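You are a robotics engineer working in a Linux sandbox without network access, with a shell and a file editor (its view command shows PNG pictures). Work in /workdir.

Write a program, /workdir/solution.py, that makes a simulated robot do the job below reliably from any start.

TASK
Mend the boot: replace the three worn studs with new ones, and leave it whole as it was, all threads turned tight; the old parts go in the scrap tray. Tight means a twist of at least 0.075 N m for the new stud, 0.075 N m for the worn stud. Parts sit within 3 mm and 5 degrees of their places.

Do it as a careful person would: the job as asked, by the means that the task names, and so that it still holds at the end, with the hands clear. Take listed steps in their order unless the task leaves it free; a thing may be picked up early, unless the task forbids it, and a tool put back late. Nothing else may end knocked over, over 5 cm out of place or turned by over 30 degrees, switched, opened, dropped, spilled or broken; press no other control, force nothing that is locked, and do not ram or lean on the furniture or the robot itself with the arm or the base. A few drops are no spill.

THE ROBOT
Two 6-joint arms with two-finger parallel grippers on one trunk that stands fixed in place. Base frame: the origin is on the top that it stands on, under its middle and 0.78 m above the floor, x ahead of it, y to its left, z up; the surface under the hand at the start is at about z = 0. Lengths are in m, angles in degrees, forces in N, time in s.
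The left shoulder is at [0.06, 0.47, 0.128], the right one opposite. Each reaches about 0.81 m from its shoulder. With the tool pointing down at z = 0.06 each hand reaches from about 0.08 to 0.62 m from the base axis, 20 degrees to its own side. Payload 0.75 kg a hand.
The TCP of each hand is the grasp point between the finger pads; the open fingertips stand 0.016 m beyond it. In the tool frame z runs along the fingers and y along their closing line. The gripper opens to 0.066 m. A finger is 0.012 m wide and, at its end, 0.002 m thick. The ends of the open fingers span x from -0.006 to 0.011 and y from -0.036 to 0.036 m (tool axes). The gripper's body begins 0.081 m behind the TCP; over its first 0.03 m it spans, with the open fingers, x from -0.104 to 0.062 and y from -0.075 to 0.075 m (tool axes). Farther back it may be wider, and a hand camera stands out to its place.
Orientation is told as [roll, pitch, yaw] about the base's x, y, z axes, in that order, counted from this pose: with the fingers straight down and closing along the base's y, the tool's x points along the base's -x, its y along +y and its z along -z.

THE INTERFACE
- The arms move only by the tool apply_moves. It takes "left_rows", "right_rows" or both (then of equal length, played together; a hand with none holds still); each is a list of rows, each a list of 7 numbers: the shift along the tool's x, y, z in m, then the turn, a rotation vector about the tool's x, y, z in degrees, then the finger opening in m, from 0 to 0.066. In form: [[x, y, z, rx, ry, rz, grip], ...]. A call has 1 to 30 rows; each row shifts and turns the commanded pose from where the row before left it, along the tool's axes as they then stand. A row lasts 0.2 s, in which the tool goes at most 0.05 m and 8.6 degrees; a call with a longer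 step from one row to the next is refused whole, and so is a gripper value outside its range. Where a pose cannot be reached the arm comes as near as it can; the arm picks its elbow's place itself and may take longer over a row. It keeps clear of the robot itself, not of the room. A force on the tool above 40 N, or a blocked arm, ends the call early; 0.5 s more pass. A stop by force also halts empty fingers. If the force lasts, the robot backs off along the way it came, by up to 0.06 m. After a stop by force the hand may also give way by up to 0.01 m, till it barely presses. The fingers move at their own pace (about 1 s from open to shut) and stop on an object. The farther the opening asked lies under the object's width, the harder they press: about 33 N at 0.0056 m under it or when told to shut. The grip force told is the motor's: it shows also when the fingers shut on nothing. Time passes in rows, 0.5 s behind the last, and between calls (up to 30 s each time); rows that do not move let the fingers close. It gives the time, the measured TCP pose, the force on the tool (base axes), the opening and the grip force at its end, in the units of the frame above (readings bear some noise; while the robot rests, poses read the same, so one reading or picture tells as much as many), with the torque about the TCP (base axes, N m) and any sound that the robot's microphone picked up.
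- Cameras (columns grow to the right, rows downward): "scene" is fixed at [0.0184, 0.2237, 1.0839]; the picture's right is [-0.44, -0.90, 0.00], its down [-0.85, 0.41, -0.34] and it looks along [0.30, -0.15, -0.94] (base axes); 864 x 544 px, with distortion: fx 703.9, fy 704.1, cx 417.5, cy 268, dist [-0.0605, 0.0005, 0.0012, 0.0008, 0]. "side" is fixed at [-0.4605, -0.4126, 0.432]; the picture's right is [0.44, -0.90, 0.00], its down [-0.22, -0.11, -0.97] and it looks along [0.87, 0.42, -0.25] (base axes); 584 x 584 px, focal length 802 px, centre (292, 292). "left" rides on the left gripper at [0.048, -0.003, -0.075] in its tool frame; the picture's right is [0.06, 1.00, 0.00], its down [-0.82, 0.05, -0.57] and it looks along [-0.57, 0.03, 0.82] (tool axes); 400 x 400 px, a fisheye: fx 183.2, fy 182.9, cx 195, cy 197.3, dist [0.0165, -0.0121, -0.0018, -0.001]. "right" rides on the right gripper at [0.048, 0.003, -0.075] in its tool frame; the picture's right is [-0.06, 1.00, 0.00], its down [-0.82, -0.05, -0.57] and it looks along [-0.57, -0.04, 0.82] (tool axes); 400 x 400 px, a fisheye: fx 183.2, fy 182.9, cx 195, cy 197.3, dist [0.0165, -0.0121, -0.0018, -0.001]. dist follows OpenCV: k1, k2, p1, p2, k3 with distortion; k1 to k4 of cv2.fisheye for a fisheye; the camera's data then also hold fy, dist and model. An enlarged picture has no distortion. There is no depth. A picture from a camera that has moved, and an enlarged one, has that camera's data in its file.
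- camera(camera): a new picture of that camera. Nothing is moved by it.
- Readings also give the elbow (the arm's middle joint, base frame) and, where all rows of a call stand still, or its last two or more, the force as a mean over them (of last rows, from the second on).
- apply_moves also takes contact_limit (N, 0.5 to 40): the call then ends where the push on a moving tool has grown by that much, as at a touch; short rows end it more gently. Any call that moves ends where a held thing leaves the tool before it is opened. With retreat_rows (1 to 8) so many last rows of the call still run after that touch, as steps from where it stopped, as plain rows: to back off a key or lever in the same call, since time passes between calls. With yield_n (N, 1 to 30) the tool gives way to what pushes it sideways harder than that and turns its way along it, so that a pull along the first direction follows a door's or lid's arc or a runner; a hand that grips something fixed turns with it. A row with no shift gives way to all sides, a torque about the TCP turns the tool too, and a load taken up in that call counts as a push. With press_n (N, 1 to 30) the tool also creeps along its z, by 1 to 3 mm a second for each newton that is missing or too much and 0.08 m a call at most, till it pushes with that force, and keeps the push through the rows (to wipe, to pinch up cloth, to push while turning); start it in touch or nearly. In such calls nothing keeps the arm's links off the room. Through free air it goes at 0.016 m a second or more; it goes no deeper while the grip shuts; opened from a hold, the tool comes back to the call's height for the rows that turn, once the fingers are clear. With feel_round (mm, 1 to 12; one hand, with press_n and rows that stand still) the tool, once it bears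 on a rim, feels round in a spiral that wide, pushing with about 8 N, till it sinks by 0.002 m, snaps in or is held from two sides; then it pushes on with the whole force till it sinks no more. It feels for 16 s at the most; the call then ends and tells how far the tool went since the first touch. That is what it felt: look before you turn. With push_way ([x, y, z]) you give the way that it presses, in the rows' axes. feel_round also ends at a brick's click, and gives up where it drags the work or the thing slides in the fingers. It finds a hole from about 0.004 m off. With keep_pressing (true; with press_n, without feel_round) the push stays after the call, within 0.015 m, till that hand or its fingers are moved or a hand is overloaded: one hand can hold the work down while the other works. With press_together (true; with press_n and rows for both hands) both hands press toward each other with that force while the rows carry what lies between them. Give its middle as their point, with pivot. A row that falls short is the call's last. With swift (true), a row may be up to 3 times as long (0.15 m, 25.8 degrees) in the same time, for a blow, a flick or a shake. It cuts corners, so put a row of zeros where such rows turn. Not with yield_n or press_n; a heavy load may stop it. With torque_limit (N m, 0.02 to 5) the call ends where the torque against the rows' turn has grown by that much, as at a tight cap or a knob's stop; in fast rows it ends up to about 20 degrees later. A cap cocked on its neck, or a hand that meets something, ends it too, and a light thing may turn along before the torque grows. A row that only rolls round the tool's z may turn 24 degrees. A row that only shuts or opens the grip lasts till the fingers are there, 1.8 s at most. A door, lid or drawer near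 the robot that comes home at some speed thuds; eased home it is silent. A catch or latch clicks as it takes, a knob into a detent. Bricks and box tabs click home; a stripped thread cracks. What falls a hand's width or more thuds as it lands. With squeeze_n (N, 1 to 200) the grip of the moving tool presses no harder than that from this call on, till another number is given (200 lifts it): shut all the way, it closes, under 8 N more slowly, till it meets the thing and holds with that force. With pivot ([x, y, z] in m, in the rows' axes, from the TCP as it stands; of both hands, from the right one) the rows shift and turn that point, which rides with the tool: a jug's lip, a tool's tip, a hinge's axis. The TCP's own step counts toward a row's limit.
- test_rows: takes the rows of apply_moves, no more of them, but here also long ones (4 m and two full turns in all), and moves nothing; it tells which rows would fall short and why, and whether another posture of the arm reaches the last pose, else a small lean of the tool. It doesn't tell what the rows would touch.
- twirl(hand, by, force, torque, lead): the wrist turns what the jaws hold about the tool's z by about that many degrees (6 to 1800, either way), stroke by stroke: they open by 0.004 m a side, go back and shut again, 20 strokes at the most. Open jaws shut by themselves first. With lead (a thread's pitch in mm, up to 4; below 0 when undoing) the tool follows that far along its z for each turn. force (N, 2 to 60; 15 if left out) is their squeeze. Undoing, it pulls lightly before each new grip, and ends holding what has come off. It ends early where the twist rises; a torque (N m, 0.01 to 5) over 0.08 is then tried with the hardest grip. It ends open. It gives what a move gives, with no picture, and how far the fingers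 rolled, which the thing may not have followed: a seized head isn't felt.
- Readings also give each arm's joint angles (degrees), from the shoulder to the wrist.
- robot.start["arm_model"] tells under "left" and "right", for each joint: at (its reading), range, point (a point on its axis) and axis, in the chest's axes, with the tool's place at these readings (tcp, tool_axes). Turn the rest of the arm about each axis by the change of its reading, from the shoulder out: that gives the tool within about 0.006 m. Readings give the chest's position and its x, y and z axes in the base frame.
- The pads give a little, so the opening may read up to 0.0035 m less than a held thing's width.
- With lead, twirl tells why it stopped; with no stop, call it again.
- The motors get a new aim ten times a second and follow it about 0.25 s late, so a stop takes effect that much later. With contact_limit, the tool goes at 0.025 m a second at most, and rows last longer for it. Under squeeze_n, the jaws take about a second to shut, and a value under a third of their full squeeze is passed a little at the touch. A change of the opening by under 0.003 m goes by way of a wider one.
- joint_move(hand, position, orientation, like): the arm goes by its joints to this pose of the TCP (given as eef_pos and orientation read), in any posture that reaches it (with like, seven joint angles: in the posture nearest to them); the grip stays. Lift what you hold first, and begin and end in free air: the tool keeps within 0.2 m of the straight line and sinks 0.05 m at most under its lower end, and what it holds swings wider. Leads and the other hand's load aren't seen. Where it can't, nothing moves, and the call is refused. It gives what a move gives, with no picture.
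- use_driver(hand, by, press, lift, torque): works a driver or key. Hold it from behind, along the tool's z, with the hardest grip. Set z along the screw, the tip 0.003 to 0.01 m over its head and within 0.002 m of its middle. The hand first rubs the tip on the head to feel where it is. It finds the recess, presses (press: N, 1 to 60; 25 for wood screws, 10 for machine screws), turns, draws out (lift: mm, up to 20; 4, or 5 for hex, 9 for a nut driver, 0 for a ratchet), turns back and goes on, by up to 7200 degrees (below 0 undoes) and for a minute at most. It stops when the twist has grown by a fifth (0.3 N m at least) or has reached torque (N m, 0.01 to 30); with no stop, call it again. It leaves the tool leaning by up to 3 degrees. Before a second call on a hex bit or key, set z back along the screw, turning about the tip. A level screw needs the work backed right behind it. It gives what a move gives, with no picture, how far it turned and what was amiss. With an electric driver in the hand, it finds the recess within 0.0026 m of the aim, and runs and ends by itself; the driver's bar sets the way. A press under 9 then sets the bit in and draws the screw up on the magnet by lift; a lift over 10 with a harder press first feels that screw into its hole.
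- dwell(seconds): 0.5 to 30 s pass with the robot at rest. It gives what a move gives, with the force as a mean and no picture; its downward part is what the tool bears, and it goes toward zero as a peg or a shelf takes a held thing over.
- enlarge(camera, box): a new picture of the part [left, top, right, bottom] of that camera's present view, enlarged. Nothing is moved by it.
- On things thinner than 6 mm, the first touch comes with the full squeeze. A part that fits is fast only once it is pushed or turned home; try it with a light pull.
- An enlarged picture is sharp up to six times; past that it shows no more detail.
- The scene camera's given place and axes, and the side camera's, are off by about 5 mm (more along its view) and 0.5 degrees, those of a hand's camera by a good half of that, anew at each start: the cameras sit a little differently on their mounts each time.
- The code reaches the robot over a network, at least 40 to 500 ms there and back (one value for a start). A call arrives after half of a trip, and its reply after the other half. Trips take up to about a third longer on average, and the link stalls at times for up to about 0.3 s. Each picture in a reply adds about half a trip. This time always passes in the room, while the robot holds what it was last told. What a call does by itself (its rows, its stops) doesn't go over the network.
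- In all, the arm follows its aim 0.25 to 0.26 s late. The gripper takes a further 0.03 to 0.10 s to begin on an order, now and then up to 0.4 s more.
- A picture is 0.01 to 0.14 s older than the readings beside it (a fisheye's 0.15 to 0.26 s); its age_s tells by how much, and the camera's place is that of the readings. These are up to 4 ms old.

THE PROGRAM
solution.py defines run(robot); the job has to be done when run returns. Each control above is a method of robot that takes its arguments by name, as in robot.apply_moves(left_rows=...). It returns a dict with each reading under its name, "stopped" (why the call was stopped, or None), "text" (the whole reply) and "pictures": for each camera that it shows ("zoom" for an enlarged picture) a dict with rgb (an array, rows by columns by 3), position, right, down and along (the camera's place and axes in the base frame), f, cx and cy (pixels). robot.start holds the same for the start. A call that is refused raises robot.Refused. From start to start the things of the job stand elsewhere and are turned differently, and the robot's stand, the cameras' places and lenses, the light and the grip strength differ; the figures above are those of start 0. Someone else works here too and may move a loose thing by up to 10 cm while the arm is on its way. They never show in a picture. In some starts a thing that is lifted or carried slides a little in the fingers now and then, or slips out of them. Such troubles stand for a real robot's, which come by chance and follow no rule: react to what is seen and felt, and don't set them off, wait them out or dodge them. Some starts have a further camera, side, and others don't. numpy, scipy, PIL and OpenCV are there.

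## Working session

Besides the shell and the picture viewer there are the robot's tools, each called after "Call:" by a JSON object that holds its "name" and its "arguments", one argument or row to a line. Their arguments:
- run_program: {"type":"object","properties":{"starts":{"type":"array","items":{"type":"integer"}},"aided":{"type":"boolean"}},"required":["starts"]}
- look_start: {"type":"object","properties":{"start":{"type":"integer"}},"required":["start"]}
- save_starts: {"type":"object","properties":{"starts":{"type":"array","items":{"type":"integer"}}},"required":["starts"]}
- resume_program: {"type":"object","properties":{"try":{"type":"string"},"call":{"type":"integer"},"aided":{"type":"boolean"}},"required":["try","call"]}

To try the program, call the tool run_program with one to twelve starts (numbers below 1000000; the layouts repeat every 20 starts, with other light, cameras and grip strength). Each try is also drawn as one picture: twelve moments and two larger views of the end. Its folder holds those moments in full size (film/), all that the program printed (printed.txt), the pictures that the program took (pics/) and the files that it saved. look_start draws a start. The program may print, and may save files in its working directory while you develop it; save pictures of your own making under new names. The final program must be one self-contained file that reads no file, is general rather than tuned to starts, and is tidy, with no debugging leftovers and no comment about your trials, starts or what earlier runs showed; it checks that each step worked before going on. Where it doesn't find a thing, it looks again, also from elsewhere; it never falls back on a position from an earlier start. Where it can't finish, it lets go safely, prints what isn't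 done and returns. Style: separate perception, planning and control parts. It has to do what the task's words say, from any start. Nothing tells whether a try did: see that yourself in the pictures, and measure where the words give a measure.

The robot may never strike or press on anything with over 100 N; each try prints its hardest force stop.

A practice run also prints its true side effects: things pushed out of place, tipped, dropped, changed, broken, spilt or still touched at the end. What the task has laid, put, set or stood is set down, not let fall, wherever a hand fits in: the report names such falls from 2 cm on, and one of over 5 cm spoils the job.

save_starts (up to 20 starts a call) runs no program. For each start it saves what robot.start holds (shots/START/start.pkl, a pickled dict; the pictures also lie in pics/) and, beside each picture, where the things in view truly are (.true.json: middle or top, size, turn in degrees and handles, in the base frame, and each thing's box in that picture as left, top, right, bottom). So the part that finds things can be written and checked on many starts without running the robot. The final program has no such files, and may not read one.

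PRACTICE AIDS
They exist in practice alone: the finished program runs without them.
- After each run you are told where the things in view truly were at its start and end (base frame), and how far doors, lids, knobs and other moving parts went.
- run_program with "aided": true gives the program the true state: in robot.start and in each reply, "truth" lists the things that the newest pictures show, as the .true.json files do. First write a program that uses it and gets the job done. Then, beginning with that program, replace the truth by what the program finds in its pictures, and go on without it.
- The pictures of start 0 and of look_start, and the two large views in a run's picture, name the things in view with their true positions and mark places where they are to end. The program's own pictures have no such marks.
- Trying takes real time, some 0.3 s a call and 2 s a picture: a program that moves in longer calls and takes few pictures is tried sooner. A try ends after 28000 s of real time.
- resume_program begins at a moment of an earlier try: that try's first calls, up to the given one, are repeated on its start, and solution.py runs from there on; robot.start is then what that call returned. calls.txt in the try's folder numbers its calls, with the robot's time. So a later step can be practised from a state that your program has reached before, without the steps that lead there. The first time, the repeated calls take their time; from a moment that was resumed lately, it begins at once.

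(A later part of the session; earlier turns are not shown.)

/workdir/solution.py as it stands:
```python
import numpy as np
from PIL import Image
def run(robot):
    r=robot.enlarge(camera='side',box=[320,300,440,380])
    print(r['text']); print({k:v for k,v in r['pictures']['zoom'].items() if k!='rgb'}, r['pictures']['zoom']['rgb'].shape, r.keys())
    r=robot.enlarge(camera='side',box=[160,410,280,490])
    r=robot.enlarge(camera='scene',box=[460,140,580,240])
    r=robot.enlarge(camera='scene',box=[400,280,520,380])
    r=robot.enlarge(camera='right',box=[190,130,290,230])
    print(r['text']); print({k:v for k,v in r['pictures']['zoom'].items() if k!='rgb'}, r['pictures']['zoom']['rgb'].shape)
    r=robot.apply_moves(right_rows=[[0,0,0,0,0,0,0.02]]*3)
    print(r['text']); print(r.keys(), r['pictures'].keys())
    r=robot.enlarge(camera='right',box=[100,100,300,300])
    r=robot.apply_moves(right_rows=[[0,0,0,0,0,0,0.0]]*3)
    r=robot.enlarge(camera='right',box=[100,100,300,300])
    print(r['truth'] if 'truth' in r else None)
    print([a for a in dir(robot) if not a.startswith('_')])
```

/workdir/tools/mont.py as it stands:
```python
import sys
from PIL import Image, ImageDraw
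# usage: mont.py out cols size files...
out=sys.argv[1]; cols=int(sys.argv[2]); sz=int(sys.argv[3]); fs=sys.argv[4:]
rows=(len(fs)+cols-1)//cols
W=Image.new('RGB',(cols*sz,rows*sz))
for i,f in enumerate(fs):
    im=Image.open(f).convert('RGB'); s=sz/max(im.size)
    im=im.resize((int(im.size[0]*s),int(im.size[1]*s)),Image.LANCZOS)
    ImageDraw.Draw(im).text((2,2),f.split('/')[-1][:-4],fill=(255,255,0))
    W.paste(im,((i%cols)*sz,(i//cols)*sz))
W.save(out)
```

View /workdir/pics/m.png

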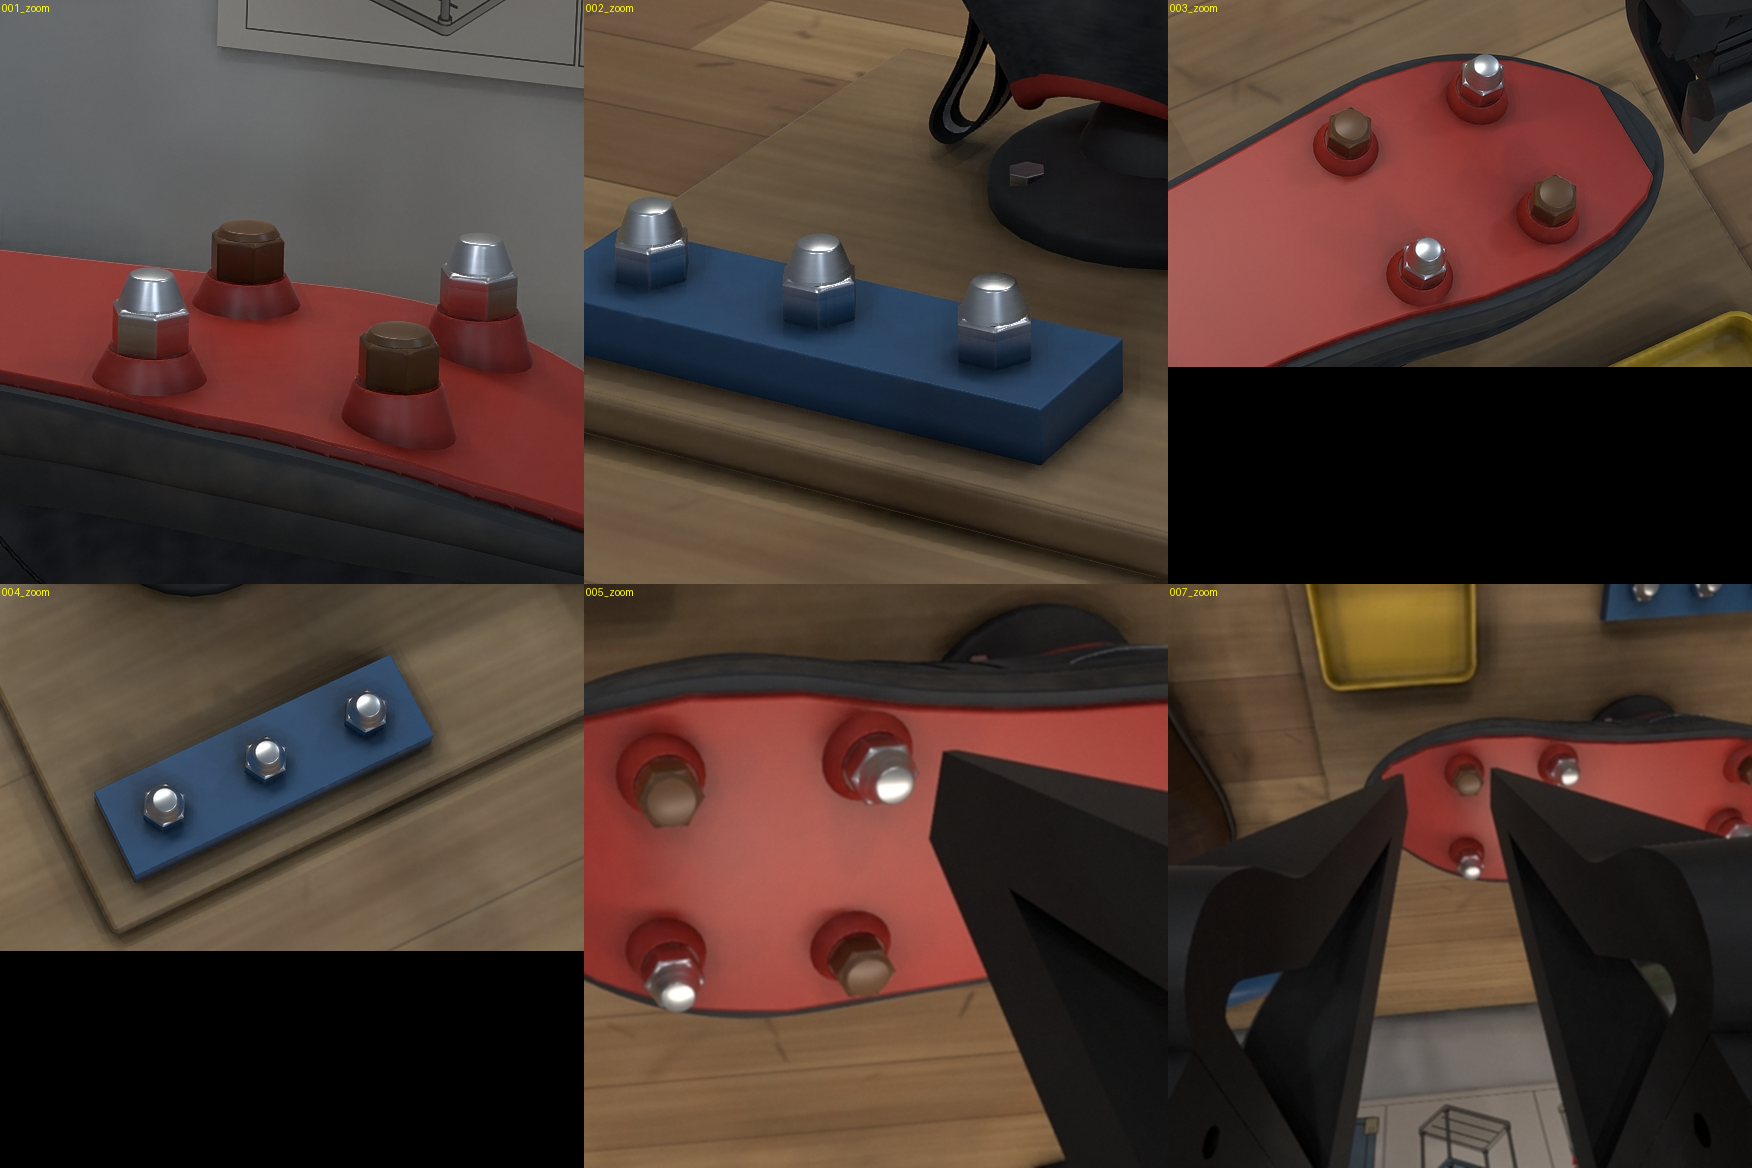

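```bash
cd /workdir; python3 -c "
import json,pickle,glob,numpy as np
for i in range(20):
    s=pickle.load(open(f'shots/{i}/start.pkl','rb'))
    th=json.load(open(f'shots/{i}/pics/000_scene.true.json'))['things']
    am=s['arm_model']
    dy=[t for t in th if t['name']=='iron last'][0]['centre'][1]+0.07
    L=np.array(am['left']['point'][1][:2]);R=np.array(am['right']['point'][1][:2])
    out=[]
    for p in [(0.352,-0.151),(0.414,-0.091),(0.36,0.035),(0.255,-0.004),(0.255,0.043),(0.255,0.09),(0.268,-0.19)]:
        p=np.array(p)+[0,dy]
        out.append('%.3f/%.3f'%(np.linalg.norm(p-L),np.linalg.norm(p-R)))
    print(i,'%.2f'%dy,L,R,' '.join(out), s['pictures']['right']['f'], s['pictures']['side']['position'])
"
```

```text
0 0.00 [0.06 0.47] [ 0.06 -0.47] 0.686/0.432 0.663/0.519 0.528/0.587 0.513/0.505 0.469/0.549 0.427/0.593 0.692/0.349 183.2 [-0.4605 -0.4126  0.432 ]
1 0.10 [0.06 0.47] [ 0.06 -0.47] 0.597/0.511 0.581/0.596 0.450/0.675 0.422/0.599 0.381/0.643 0.341/0.688 0.597/0.433 183.2 [-0.3071  0.5353  0.3725]
2 0.00 [0.06 0.47] [ 0.06 -0.47] 0.686/0.432 0.663/0.519 0.528/0.587 0.513/0.505 0.469/0.549 0.427/0.593 0.692/0.349 183.2 [ 0.3405 -0.7236  0.4784]
3 0.10 [0.06 0.47] [ 0.06 -0.47] 0.597/0.511 0.581/0.596 0.450/0.675 0.422/0.599 0.381/0.643 0.341/0.688 0.597/0.433 183.2 [-0.2111  0.6198  0.3646]
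4 0.10 [0.06 0.47] [ 0.06 -0.47] 0.597/0.511 0.581/0.596 0.450/0.675 0.422/0.599 0.381/0.643 0.341/0.688 0.597/0.433 183.2 [-0.231   0.5684  0.4768]
5 0.10 [0.06 0.47] [ 0.06 -0.47] 0.597/0.511 0.581/0.596 0.450/0.675 0.422/0.599 0.381/0.643 0.341/0.688 0.597/0.433 183.2 [ 0.4088 -0.6749  0.3885]
6 0.00 [0.06 0.47] [ 0.06 -0.47] 0.686/0.432 0.663/0.519 0.528/0.587 0.513/0.505 0.469/0.549 0.427/0.593 0.692/0.349 183.2 [-0.356  -0.5192  0.3978]
7 0.10 [0.06 0.47] [ 0.06 -0.47] 0.597/0.511 0.581/0.596 0.450/0.675 0.422/0.599 0.381/0.643 0.341/0.688 0.597/0.433 183.2 [-0.2201  0.5605  0.512 ]
8 0.10 [0.06 0.47] [ 0.06 -0.47] 0.597/0.511 0.581/0.596 0.450/0.675 0.422/0.599 0.381/0.643 0.341/0.688 0.597/0.433 183.2 [0.3963 0.734  0.3658]
9 0.00 [0.06 0.47] [ 0.06 -0.47] 0.686/0.432 0.663/0.519 0.528/0.587 0.513/0.505 0.469/0.549 0.427/0.593 0.692/0.349 183.2 [ 0.533  -1.1056  0.4068]
10 0.05 [0.06 0.47] [ 0.06 -0.47] 0.641/0.471 0.622/0.556 0.488/0.631 0.467/0.552 0.424/0.596 0.383/0.640 0.644/0.390 183.2 [0.2841 0.6711 0.4883]
11 0.10 [0.06 0.47] [ 0.06 -0.47] 0.597/0.511 0.581/0.596 0.450/0.675 0.422/0.599 0.381/0.643 0.341/0.688 0.597/0.433 183.2 [-0.2469  0.5876  0.384 ]
12 0.10 [0.06 0.47] [ 0.06 -0.47] 0.597/0.511 0.581/0.596 0.450/0.675 0.422/0.599 0.381/0.643 0.341/0.688 0.597/0.433 183.2 [0.5181 0.678  0.4212]
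13 0.00 [0.06 0.47] [ 0.06 -0.47] 0.686/0.432 0.663/0.519 0.528/0.587 0.513/0.505 0.469/0.549 0.427/0.593 0.692/0.349 183.2 [-0.3679 -0.509   0.4483]
14 0.10 [0.06 0.47] [ 0.06 -0.47] 0.597/0.511 0.581/0.596 0.450/0.675 0.422/0.599 0.381/0.643 0.341/0.688 0.597/0.433 183.2 [-0.3466  0.4389  0.4913]
15 0.10 [0.06 0.47] [ 0.06 -0.47] 0.597/0.511 0.581/0.596 0.450/0.675 0.422/0.599 0.381/0.643 0.341/0.688 0.597/0.433 183.2 [0.2761 0.7202 0.4921]
16 0.20 [0.06 0.47] [ 0.06 -0.47] 0.512/0.596 0.506/0.679 0.381/0.766 0.336/0.694 0.299/0.739 0.265/0.785 0.505/0.523 183.2 [0.2404 0.7396 0.5332]
17 0.10 [0.06 0.47] [ 0.06 -0.47] 0.597/0.511 0.581/0.596 0.450/0.675 0.422/0.599 0.381/0.643 0.341/0.688 0.597/0.433 183.2 [0.531  0.6617 0.4538]
18 0.10 [0.06 0.47] [ 0.06 -0.47] 0.597/0.511 0.581/0.596 0.450/0.675 0.422/0.599 0.381/0.643 0.341/0.688 0.597/0.433 183.2 [-0.2756  0.5608  0.3911]
19 0.15 [0.06 0.47] [ 0.06 -0.47] 0.554/0.552 0.542/0.637 0.414/0.720 0.378/0.646 0.339/0.691 0.302/0.736 0.551/0.478 183.2 [-0.4759  0.3514  0.423 ]
```

```bash
cd /workdir; mkdir -p dev; cat > dev/base.py <<'EOF'
import numpy as np, pickle, time
from scipy.spatial.transform import Rotation as Rot
R0=np.diag([-1.,1.,-1.])
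def R_of(o): return Rot.from_euler('xyz',o,degrees=True).as_matrix()@R0
def rpy_of(R): return Rot.from_matrix(R@R0.T).as_euler('xyz',degrees=True)
def rv(v): return Rot.from_rotvec(np.radians(v)).as_matrix()
def logR(R): return np.degrees(Rot.from_matrix(R).as_rotvec())
np.set_printoptions(precision=4,suppress=True,linewidth=160)
LOG=[]
class Arm:
    def __init__(s,robot,side):
        s.robot=robot; s.side=side; s.r=robot.start; s.grip=robot.start[side+'_grip_width']
        s.grip=min(s.grip,0.066)
        s.cp,s.cR=s.pose()
    def pose(s): return np.array(s.r[s.side+'_eef_pos']),R_of(s.r[s.side+'_orientation'])
    def show(s,tag=''):
        r=s.r;h=s.side
        print(tag,'t',r['t'],'p',r[h+'_eef_pos'],'o',r[h+'_orientation'],'F',r[h+'_contact_force'],'T',r[h+'_ft_torque'],'g',r[h+'_grip_width'],r[h+'_gripper_force'],'q',r[h+'_joint angles'],'| cmd',s.cp,np.round(rpy_of(s.cR),1),'stop',r['stopped'])
    def rows_to(s,p,R,grip,step=0.02,ang=6):
        n=int(max(1,np.ceil(np.linalg.norm(p-s.cp)/step),np.ceil(np.linalg.norm(logR(s.cR.T@R))/ang)))
        w=logR(s.cR.T@R)/n; d=(p-s.cp)/n; Rk=s.cR; rows=[]
        for i in range(n):
            rows.append([*map(float,Rk.T@d),*map(float,w),float(grip)]); Rk=Rk@rv(w)
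        return rows
    def move(s,p,R=None,grip=None,step=0.02,ang=6,hold=0,**kw):
        if grip is not None: s.grip=grip
        if R is None: R=s.cR
        p=np.array(p,float)
        rows=s.rows_to(p,R,s.grip,step,ang)+[[0,0,0,0,0,0,s.grip]]*hold
        for i in range(0,len(rows),30):
            s.r=s.robot.apply_moves(**{s.side+'_rows':rows[i:i+30]},**kw)
        s.cp,s.cR=p,R
        return s.r
    def pic(s,box=None,tag='',cam=None):
        cam=cam or s.side
        r=s.robot.camera(camera=cam) if box is None else s.robot.enlarge(camera=cam,box=[int(b) for b in box])
        pic=r['pictures']['zoom' if box is not None else cam]
        LOG.append(dict(tag=tag,cam=cam,pic=pic,box=box,r={k:v for k,v in s.r.items() if k not in('pictures',)},truth=r.get('truth'),side=s.side))
        return pic
def studs(r):
    return [(t['name'][:4],t['centre'],t['yaw'],t['tilt']) for t in r.get('truth',[]) if 'stud' in t['name']]
def dump(name='log.pkl'): pickle.dump(LOG,open(name,'wb'))
EOF
cat > dev/e1.py <<'EOF'
def run(robot):
    a=Arm(robot,'right'); a.show('start')
    R=R_of([0,0,0])
    for p in [(0.352,-0.151,0.26),(0.352,-0.151,0.21)]:
        a.move(p,R,0.04); a.show('mv')
        a.r=robot.dwell(seconds=1); a.show('dwell')
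        a.pic(tag='full'); a.pic([100,100,300,300])
    a.pic([160,150,240,230])
    for d in [0.001,0.001,0.001,0.001,-0.001,-0.001,-0.001,-0.001,-0.001,-0.001]:
        a.move(a.cp+[d,0,0]); a.show('dx %.3f'%d)
    for d in [0.001,0.001,0.001,0.001,-0.001,-0.001,-0.001,-0.001,-0.001,-0.001]:
        a.move(a.cp+[0,d,0]); a.show('dy %.3f'%d)
    for d in [0.001,0.001,0.001,0.001,-0.001,-0.001,-0.001,-0.001,-0.001,-0.001]:
        a.move(a.cp+[0,0,d]); a.show('dz %.3f'%d)
    for yaw in (60,120,0,-60,-120):
        a.move((0.352,-0.151,0.21),R_of([0,0,yaw]),ang=8); a.show('yaw')
        a.pic([100,100,300,300])
    a.pic([250,150,500,400],cam='side')
    dump()
EOF
cat dev/base.py dev/e1.py > solution.py
```

```text
(no output)
```

Call:
{"name": "run_program", "arguments": {
  "starts": [0],
  "aided": true
}}

```text
start 0: the program ran to its end; ended at 45 s after 50 calls; force stops 0; side effects: none; picture: runs/003_start0/film.png
truly, at the start (base frame, m): new stud middle [0.405, 0.035, 0.148], turned 180.0 degrees; new stud middle [0.255, 0.09, 0.032], turned 180.0 degrees; new stud middle [0.255, 0.043, 0.032], turned 180.0 degrees; new stud middle [0.35, -0.091, 0.148], turned 180.0 degrees; new stud middle [0.412, -0.151, 0.148], turned 180.0 degrees; new stud middle [0.255, -0.004, 0.032], turned 180.0 degrees; worn stud middle [0.36, 0.035, 0.145], turned 180.0 degrees; worn stud middle [0.414, -0.091, 0.145], turned 180.0 degrees; worn stud middle [0.352, -0.151, 0.145], turned 180.0 degrees; scrap tray top [0.268, -0.19, 0.016], turned 180.0 degrees; black football boot middle [0.383, -0.071, 0.078], turned 180.0 degrees; scrap tray middle [0.268, -0.19, 0.023], turned 180.0 degrees; iron last middle [0.33, -0.07, 0.051], turned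 180.0 degrees; microfibre cloth middle [0.37, 0.57, 0.006]; sponge middle [0.29, 0.3, 0.016]; nail brush middle [0.45, 0.3, 0.017], turned 10.0 degrees
truly, at the end (base frame, m): new stud middle [0.405, 0.035, 0.148], turned 180.0 degrees; new stud middle [0.255, 0.09, 0.032], turned 180.0 degrees; new stud middle [0.255, 0.043, 0.032], turned 180.0 degrees; new stud middle [0.35, -0.091, 0.148], turned 180.0 degrees; new stud middle [0.412, -0.151, 0.148], turned 180.0 degrees; new stud middle [0.255, -0.004, 0.032], turned 180.0 degrees; worn stud middle [0.36, 0.035, 0.145], turned 180.0 degrees; worn stud middle [0.414, -0.091, 0.145], turned 180.0 degrees; worn stud middle [0.352, -0.151, 0.145], turned 180.0 degrees; scrap tray top [0.268, -0.19, 0.016], turned 180.0 degrees; black football boot middle [0.383, -0.071, 0.078], turned 180.0 degrees; scrap tray middle [0.268, -0.19, 0.023], turned 180.0 degrees; iron last middle [0.33, -0.07, 0.051], turned 180.0 degrees; loafer middle [0.36, -0.42, 0.042], turned 0.0 degrees; microfibre cloth middle [0.37, 0.57, 0.006]; sponge middle [0.29, 0.3, 0.016]
56] o [-0.8, 0.7, -0.2] F [-0.1, 1.5, -2.5] T [0.12, -0.17, -0.02] g 0.0402 0.0 q [47.7, 14.8, 0.0, 74.8, 0.0, 91.5, 47.8] | cmd [ 0.35  -0.153  0.214] [0. 0. 0.] stop None
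dz -0.001 t 27.6 p [0.3494, -0.1517, 0.2059] o [-0.8, 0.7, -0.2] F [2.9, 3.1, 0.5] T [-0.04, 0.05, 0.01] g 0.0402 0.2 q [47.7, 14.7, 0.0, 74.8, 0.0, 91.6, 47.8] | cmd [ 0.35  -0.153  0.213] [0. 0. 0.] stop None
dz -0.001 t 28.4 p [0.3494, -0.1516, 0.206] o [-0.7, 0.7, -0.2] F [4.1, 4.4, 1.7] T [-0.12, 0.12, -0.01] g 0.0402 0.1 q [47.7, 14.7, 0.0, 74.8, 0.0, 91.5, 47.8] | cmd [ 0.35  -0.153  0.212] [0. 0. 0.] stop None
dz -0.001 t 29.2 p [0.3498, -0.1512, 0.2061] o [-0.6, 0.6, -0.2] F [4.6, 4.4, 1.3] T [-0.15, 0.12, 0.0] g 0.0402 0.0 q [47.7, 14.7, 0.0, 74.8, 0.0, 91.4, 47.8] | cmd [ 0.35  -0.153  0.211] [0. 0. 0.] stop None
dz -0.001 t 30.0 p [0.3497, -0.1513, 0.2053] o [-0.6, 0.5, -0.2] F [4.9, 6.0, 2.6] T [-0.16, 0.13, -0.02] g 0.0402 0.1 q [47.7, 14.7, 0.0, 75.0, 0.0, 91.2, 47.8] | cmd [ 0.35  -0.153  0.21 ] [0. 0. 0.] stop None
dz -0.001 t 30.8 p [0.3498, -0.1513, 0.2049] o [-0.5, 0.5, -0.2] F [4.7, 6.3, 2.8] T [-0.16, 0.1, 0.02] g 0.0402 0.1 q [47.7, 14.7, 0.0, 75.1, 0.0, 91.0, 47.8] | cmd [ 0.35  -0.153  0.209] [0. 0. 0.] stop None
dz -0.001 t 31.7 p [0.3499, -0.1513, 0.2036] o [-0.5, 0.5, -0.2] F [4.8, 6.7, 2.6] T [-0.13, 0.1, 0.01] g 0.0402 0.0 q [47.7, 14.6, 0.0, 75.3, 0.0, 90.8, 47.8] | cmd [ 0.35  -0.153  0.208] [0. 0. 0.] stop None
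yaw t 33.9 p [0.3506, -0.1505, 0.2075] o [0.1, 0.4, 60.0] F [-3.2, -3.7, -3.3] T [0.16, -0.1, -0.02] g 0.0402 0.1 q [47.7, 14.6, 0.0, 74.6, 0.0, 91.2, -12.4] | cmd [ 0.352 -0.151  0.21 ] [ 0.  0. 60.] stop None
yaw t 36.4 p [0.3513, -0.1507, 0.2079] o [0.3, 0.1, 119.9] F [1.5, 2.2, 0.5] T [-0.09, 0.14, 0.02] g 0.0402 0.0 q [47.7, 14.6, 0.0, 74.5, -0.1, 91.1, -72.3] | cmd [ 0.352 -0.151  0.21 ] [  0.   0. 120.] stop None
yaw t 40.1 p [0.3515, -0.1509, 0.2081] o [-0.2, 0.2, 0.3] F [1.1, 1.2, 0.6] T [-0.09, 0.12, -0.01] g 0.0402 0.1 q [47.6, 14.6, 0.0, 74.5, 0.1, 91.2, 47.2] | cmd [ 0.352 -0.151  0.21 ] [0. 0. 0.] stop None
yaw t 42.5 p [0.3516, -0.151, 0.2082] o [-0.4, -0.1, -59.9] F [-1.2, -0.6, -1.8] T [-0.1, 0.15, 0.01] g 0.0402 0.1 q [47.6, 14.6, 0.0, 74.5, 0.0, 91.3, 107.4] | cmd [ 0.352 -0.151  0.21 ] [  0.   0. -60.] stop None
yaw t 44.9 p [0.352, -0.1505, 0.2086] o [-0.1, -0.2, -119.5] F [-0.2, 0.4, -0.6] T [0.07, -0.08, 0.02] g 0.0402 0.1 q [47.6, 14.6, 0.0, 74.4, 0.1, 91.1, 167.0] | cmd [ 0.352 -0.151  0.21 ] [   0.    0. -120.] stop None
```

```bash
cd /workdir; ls runs/003_start0; head -30 runs/003_start0/printed.txt | cut -c1-215 | sed 's/ g 0.04.. 0.. / /'; python3 tools/mont.py pics/m.png 4 440 runs/003_start0/pics/00[3-9]_*.png runs/003_start0/pics/04*_zoom.png  runs/003_start0/pics/05*_zoom.png
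```

```text
calls.txt
film
film.png
log.pkl
pics
printed.txt
solution.py
start t 0.0 p [0.3077, -0.1745, 0.3138] o [-0.7, 0.4, 0.2] F [0.4, -0.2, 0.3] T [0.04, -0.03, 0.01] g 0.0658 0.0 q [50.1, 8.9, 0.0, 62.0, -0.1, 110.0, 49.8] | cmd [ 0.3077 -0.1745  0.3138] [-0.7  0.4  0.2] stop None
mv t 1.5 p [0.3504, -0.1522, 0.2648] o [0.3, -0.3, -0.2] F [0.8, 0.9, 2.6] T [-0.16, 0.11, -0.01] q [47.6, 15.1, 0.0, 62.9, 0.0, 101.6, 47.8] | cmd [ 0.352 -0.151  0.26 ] [0. 0. 0.] stop None
dwell t 3.1 p [0.3508, -0.1516, 0.2638] o [0.3, -0.3, -0.2] F [-0.5, -0.2, 2.6] T [-0.13, 0.09, -0.05] q [47.6, 15.2, 0.0, 63.0, 0.0, 101.5, 47.8] | cmd [ 0.352 -0.151  0.26 ] [0. 0. 0.] stop None
mv t 4.6 p [0.3526, -0.1503, 0.2066] o [-0.4, 0.4, -0.3] F [5.4, 5.5, 1.4] T [-0.13, 0.06, -0.02] q [47.5, 15.0, 0.0, 74.2, 0.0, 91.4, 47.8] | cmd [ 0.352 -0.151  0.21 ] [0. 0. 0.] stop None
dwell t 6.2 p [0.3525, -0.1505, 0.2062] o [-0.5, 0.4, -0.3] F [4.3, 5.0, 1.8] T [-0.15, 0.09, -0.03] q [47.5, 15.0, 0.0, 74.3, 0.0, 91.3, 47.8] | cmd [ 0.352 -0.151  0.21 ] [0. 0. 0.] stop None
dx 0.001 t 7.5 p [0.3525, -0.1505, 0.2062] o [-0.4, 0.4, -0.3] F [4.2, 3.6, 2.2] T [-0.13, 0.09, -0.04] q [47.5, 15.0, 0.0, 74.4, 0.0, 91.2, 47.8] | cmd [ 0.353 -0.151  0.21 ] [0. 0. 0.] stop None
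dx 0.001 t 8.3 p [0.3528, -0.1507, 0.2063] o [-0.4, 0.4, -0.1] F [-0.4, -0.9, -0.7] T [-0.04, 0.03, -0.02] q [47.5, 15.0, 0.0, 74.3, 0.0, 91.3, 47.6] | cmd [ 0.354 -0.151  0.21 ] [0. 0. 0.] stop None
dx 0.001 t 9.2 p [0.3531, -0.1509, 0.2061] o [-0.4, 0.3, -0.1] F [-0.5, -0.8, -1.2] T [-0.05, 0.0, -0.02] q [47.4, 15.0, 0.0, 74.3, 0.0, 91.2, 47.5] | cmd [ 0.355 -0.151  0.21 ] [0. 0. 0.] stop None
dx 0.001 t 10.0 p [0.3546, -0.151, 0.2083] o [-0.2, 0.1, -0.1] F [-3.4, -2.8, -3.7] T [0.07, -0.13, -0.03] q [47.3, 15.0, 0.0, 73.9, 0.0, 91.3, 47.4] | cmd [ 0.356 -0.151  0.21 ] [0. 0. 0.] stop None
dx -0.001 t 10.9 p [0.3547, -0.151, 0.2084] o [-0.2, 0.1, -0.1] F [-3.2, -2.2, -2.5] T [0.06, -0.14, -0.02] q [47.3, 15.0, 0.0, 73.9, 0.0, 91.3, 47.4] | cmd [ 0.355 -0.151  0.21 ] [0. 0. 0.] stop None
dx -0.001 t 11.7 p [0.3547, -0.151, 0.2085] o [-0.1, 0.1, -0.1] F [-0.7, -2.5, -1.3] T [0.09, -0.07, 0.02] q [47.3, 15.0, 0.0, 73.9, 0.0, 91.4, 47.4] | cmd [ 0.354 -0.151  0.21 ] [0. 0. 0.] stop None
dx -0.001 t 12.5 p [0.3547, -0.151, 0.2085] o [-0.1, 0.1, -0.1] F [2.0, 2.4, 1.7] T [-0.11, 0.06, 0.0] q [47.3, 15.0, 0.0, 73.9, 0.0, 91.3, 47.4] | cmd [ 0.353 -0.151  0.21 ] [0. 0. 0.] stop None
dx -0.001 t 13.3 p [0.3534, -0.1513, 0.2068] o [-0.4, 0.3, -0.2] F [5.0, 4.6, 2.6] T [-0.12, 0.1, 0.03] q [47.4, 15.0, 0.0, 74.3, 0.0, 91.3, 47.5] | cmd [ 0.352 -0.151  0.21 ] [0. 0. 0.] stop None
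dx -0.001 t 14.2 p [0.3533, -0.1513, 0.2068] o [-0.4, 0.3, -0.2] F [4.7, 4.5, 1.8] T [-0.12, 0.04, 0.03] q [47.4, 15.0, 0.0, 74.3, 0.0, 91.3, 47.5] | cmd [ 0.351 -0.151  0.21 ] [0. 0. 0.] stop None
dx -0.001 t 15.0 p [0.3527, -0.151, 0.2065] o [-0.4, 0.3, -0.2] F [4.6, 3.5, 2.5] T [-0.14, 0.11, 0.01] q [47.5, 14.9, 0.0, 74.3, 0.0, 91.3, 47.7] | cmd [ 0.35  -0.151  0.21 ] [0. 0. 0.] stop None
dy 0.001 t 15.8 p [0.3522, -0.1505, 0.2066] o [-0.4, 0.4, -0.2] F [5.4, 4.5, 1.6] T [-0.11, 0.13, -0.02] q [47.6, 14.9, 0.0, 74.4, 0.0, 91.3, 47.7] | cmd [ 0.35 -0.15  0.21] [0. 0. 0.] stop None
dy 0.001 t 16.6 p [0.3519, -0.1503, 0.2066] o [-0.4, 0.4, -0.2] F [2.9, 1.3, 0.2] T [-0.08, 0.08, 0.02] q [47.6, 14.9, 0.0, 74.4, 0.0, 91.3, 47.8] | cmd [ 0.35  -0.149  0.21 ] [0. 0. 0.] stop None
dy 0.001 t 17.7 p [0.3514, -0.1498, 0.2066] o [-0.4, 0.3, -0.2] F [0.4, -1.2, -0.7] T [-0.01, 0.03, 0.0] q [47.7, 14.9, 0.0, 74.4, 0.0, 91.3, 47.8] | cmd [ 0.35  -0.148  0.21 ] [0. 0. 0.] stop None
dy 0.001 t 18.5 p [0.3507, -0.1492, 0.2068] o [-0.4, 0.3, -0.2] F [-3.1, -3.4, -2.4] T [0.05, -0.05, 0.0] q [47.8, 14.9, 0.0, 74.3, 0.0, 91.3, 48.0] | cmd [ 0.35  -0.147  0.21 ] [0. 0. 0.] stop None
dy -0.001 t 19.3 p [0.3508, -0.1491, 0.207] o [-0.3, 0.3, -0.2] F [-1.0, -2.2, -2.4] T [0.01, -0.07, -0.02] q [47.8, 14.9, 0.0, 74.3, 0.0, 91.3, 48.0] | cmd [ 0.35  -0.148  0.21 ] [0. 0. 0.] stop None
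dy -0.001 t 20.1 p [0.3507, -0.1491, 0.2071] o [-0.3, 0.3, -0.2] F [0.9, 1.4, 1.0] T [-0.13, 0.09, -0.02] q [47.8, 14.9, 0.0, 74.3, 0.0, 91.3, 48.0] | cmd [ 0.35  -0.149  0.21 ] [0. 0. 0.] stop None
dy -0.001 t 21.0 p [0.3507, -0.1491, 0.2071] o [-0.3, 0.3, -0.2] F [1.9, 1.4, 1.0] T [-0.06, -0.04, -0.03] q [47.8, 14.9, 0.0, 74.3, 0.0, 91.3, 48.0] | cmd [ 0.35 -0.15  0.21] [0. 0. 0.] stop None
dy -0.001 t 21.8 p [0.3507, -0.1491, 0.2071] o [-0.3, 0.3, -0.2] F [5.0, 4.9, 2.1] T [-0.05, 0.04, 0.02] q [47.8, 14.9, 0.0, 74.3, 0.0, 91.2, 48.0] | cmd [ 0.35  -0.151  0.21 ] [0. 0. 0.] stop None
dy -0.001 t 22.6 p [0.3504, -0.1498, 0.2061] o [-0.5, 0.4, -0.2] F [4.7, 5.5, 2.1] T [-0.13, 0.08, -0.01] q [47.8, 14.9, 0.0, 74.6, 0.0, 91.2, 47.9] | cmd [ 0.35  -0.152  0.21 ] [0. 0. 0.] stop None
dy -0.001 t 23.4 p [0.35, -0.1505, 0.2052] o [-0.6, 0.5, -0.1] F [6.4, 5.7, 2.5] T [-0.12, 0.12, -0.02] q [47.8, 14.8, 0.0, 74.8, 0.0, 91.2, 47.9] | cmd [ 0.35  -0.153  0.21 ] [0. 0. 0.] stop None
dz 0.001 t 24.3 p [0.35, -0.1506, 0.2051] o [-0.6, 0.5, -0.2] F [4.0, 4.5, 1.4] T [-0.04, -0.02, 0.01] q [47.7, 14.8, 0.0, 74.8, 0.0, 91.2, 47.8] | cmd [ 0.35  -0.153  0.211] [0. 0. 0.] stop None
dz 0.001 t 25.1 p [0.35, -0.1507, 0.2053] o [-0.6, 0.5, -0.2] F [1.4, 2.2, -0.2] T [0.09, -0.11, -0.01] q [47.7, 14.8, 0.0, 74.8, 0.0, 91.2, 47.8] | cmd [ 0.35  -0.153  0.212] [0. 0. 0.] stop None
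dz 0.001 t 25.9 p [0.3498, -0.1512, 0.2054] o [-0.7, 0.6, -0.2] F [0.8, 1.6, -3.1] T [0.14, -0.13, -0.01] q [47.7, 14.8, 0.0, 74.8, 0.0, 91.4, 47.8] | cmd [ 0.35  -0.153  0.213] [0. 0. 0.] stop None
dz 0.001 t 26.7 p [0.3495, -0.1516, 0.2056] o [-0.8, 0.7, -0.2] F [-0.1, 1.5, -2.5] T [0.12, -0.17, -0.02] q [47.7, 14.8, 0.0, 74.8, 0.0, 91.5, 47.8] | cmd [ 0.35  -0.153  0.214] [0. 0. 0.] stop None
dz -0.001 t 27.6 p [0.3494, -0.1517, 0.2059] o [-0.8, 0.7, -0.2] F [2.9, 3.1, 0.5] T [-0.04, 0.05, 0.01] q [47.7, 14.7, 0.0, 74.8, 0.0, 91.6, 47.8] | cmd [ 0.35  -0.153  0.213] [0. 0. 0.] stop None
```

View /workdir/pics/m.png

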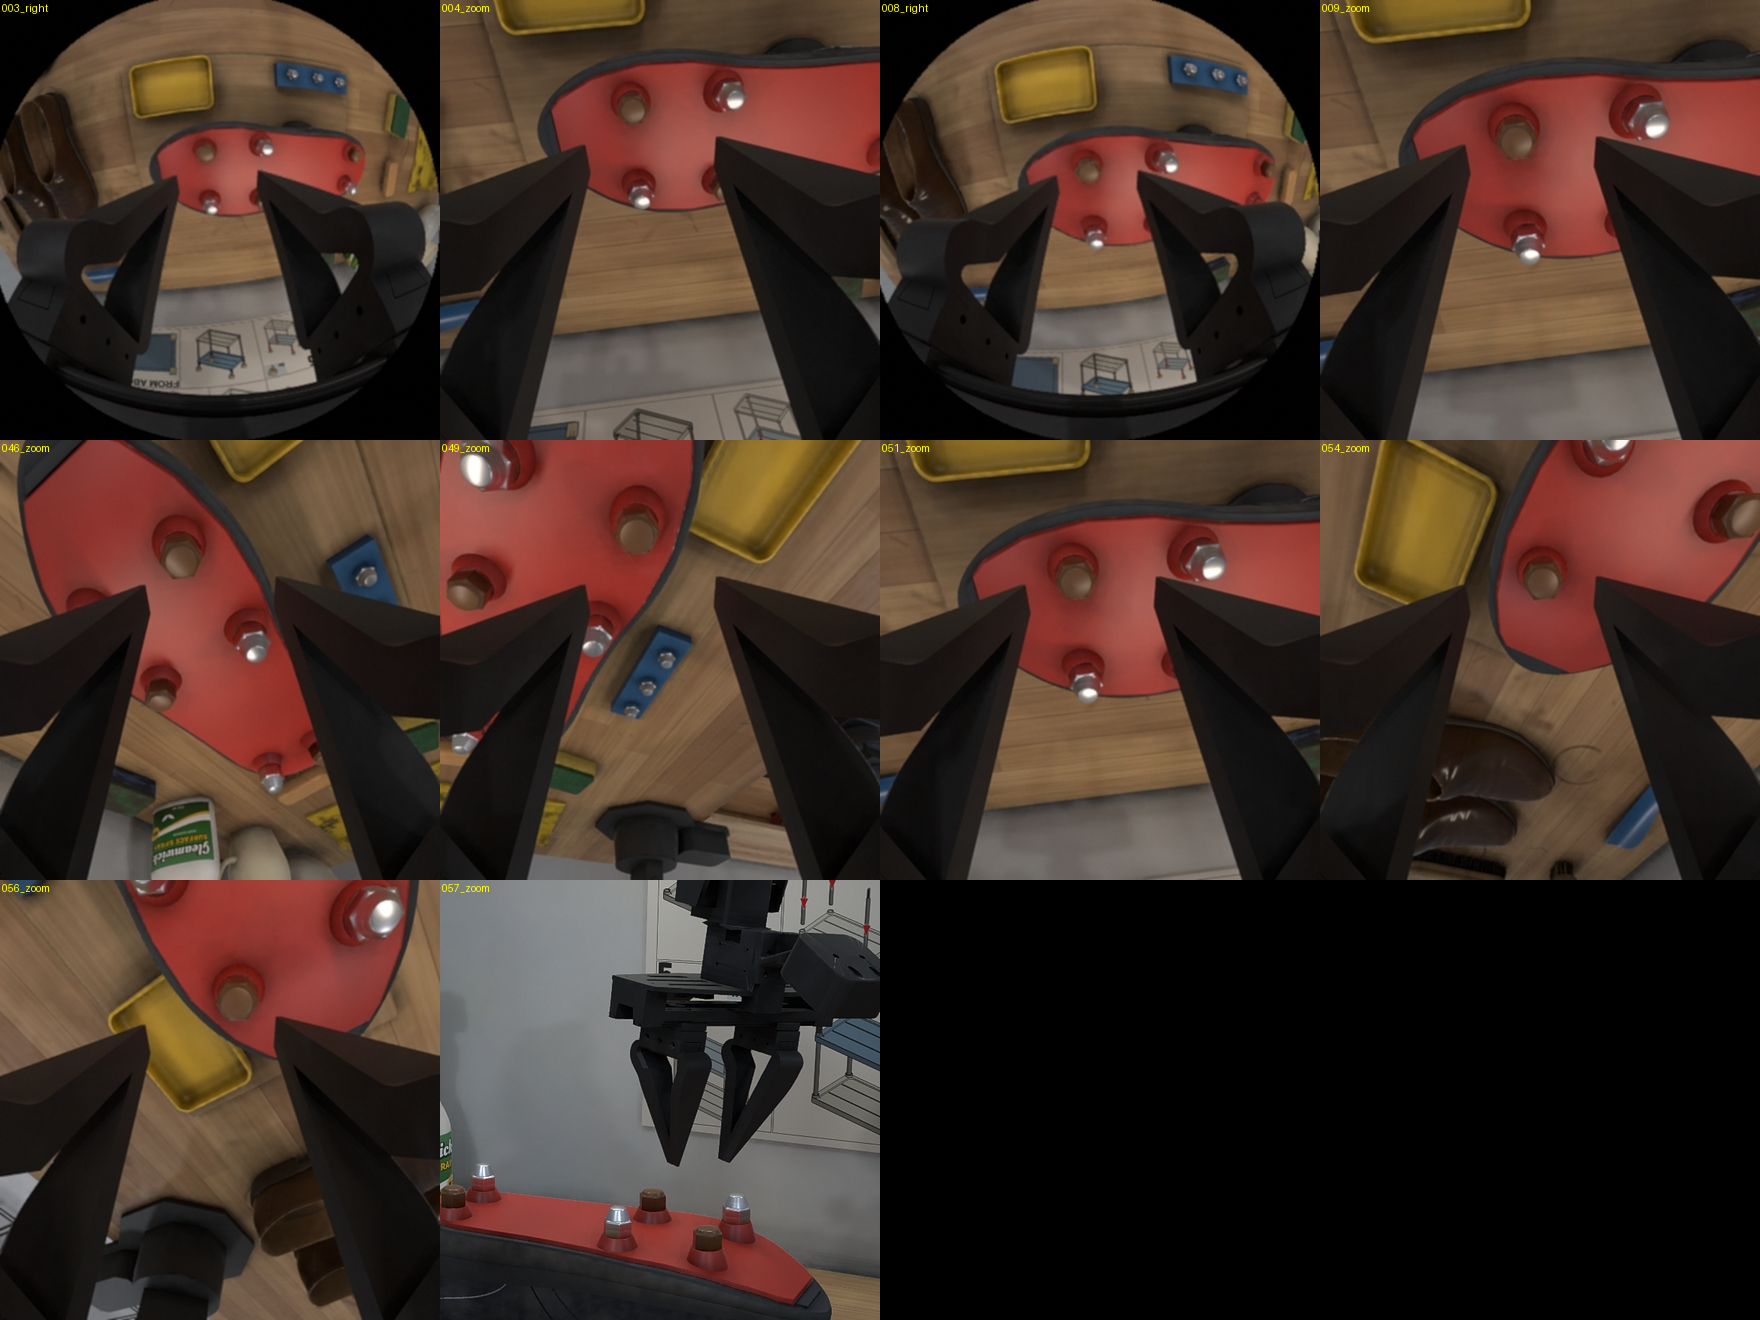

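```bash
cd /workdir; python3 -c "
from PIL import Image
a=Image.open('runs/002_start0/pics/001_zoom.png').crop((80,205,320,405)).resize((960,800),Image.BICUBIC)
b=Image.open('runs/003_start0/pics/010_zoom.png').resize((800,800),Image.BICUBIC)
W=Image.new('RGB',(1760,800));W.paste(a,(0,0));W.paste(b,(960,0));W=W.point(lambda v:int(255*(v/255)**0.7));W.save('pics/m.png')
"; cat runs/003_start0/pics/010_zoom.json
```

```text
{"position": [0.3046, -0.1467, 0.2819], "right": [0.0643, 0.9979, -0.0087], "down": [0.82, -0.0479, 0.5704], "along": [0.5687, -0.0438, -0.8214], "f": 881.6, "cx": 174.1, "cy": 237.3, "age_s": 0.173}
```

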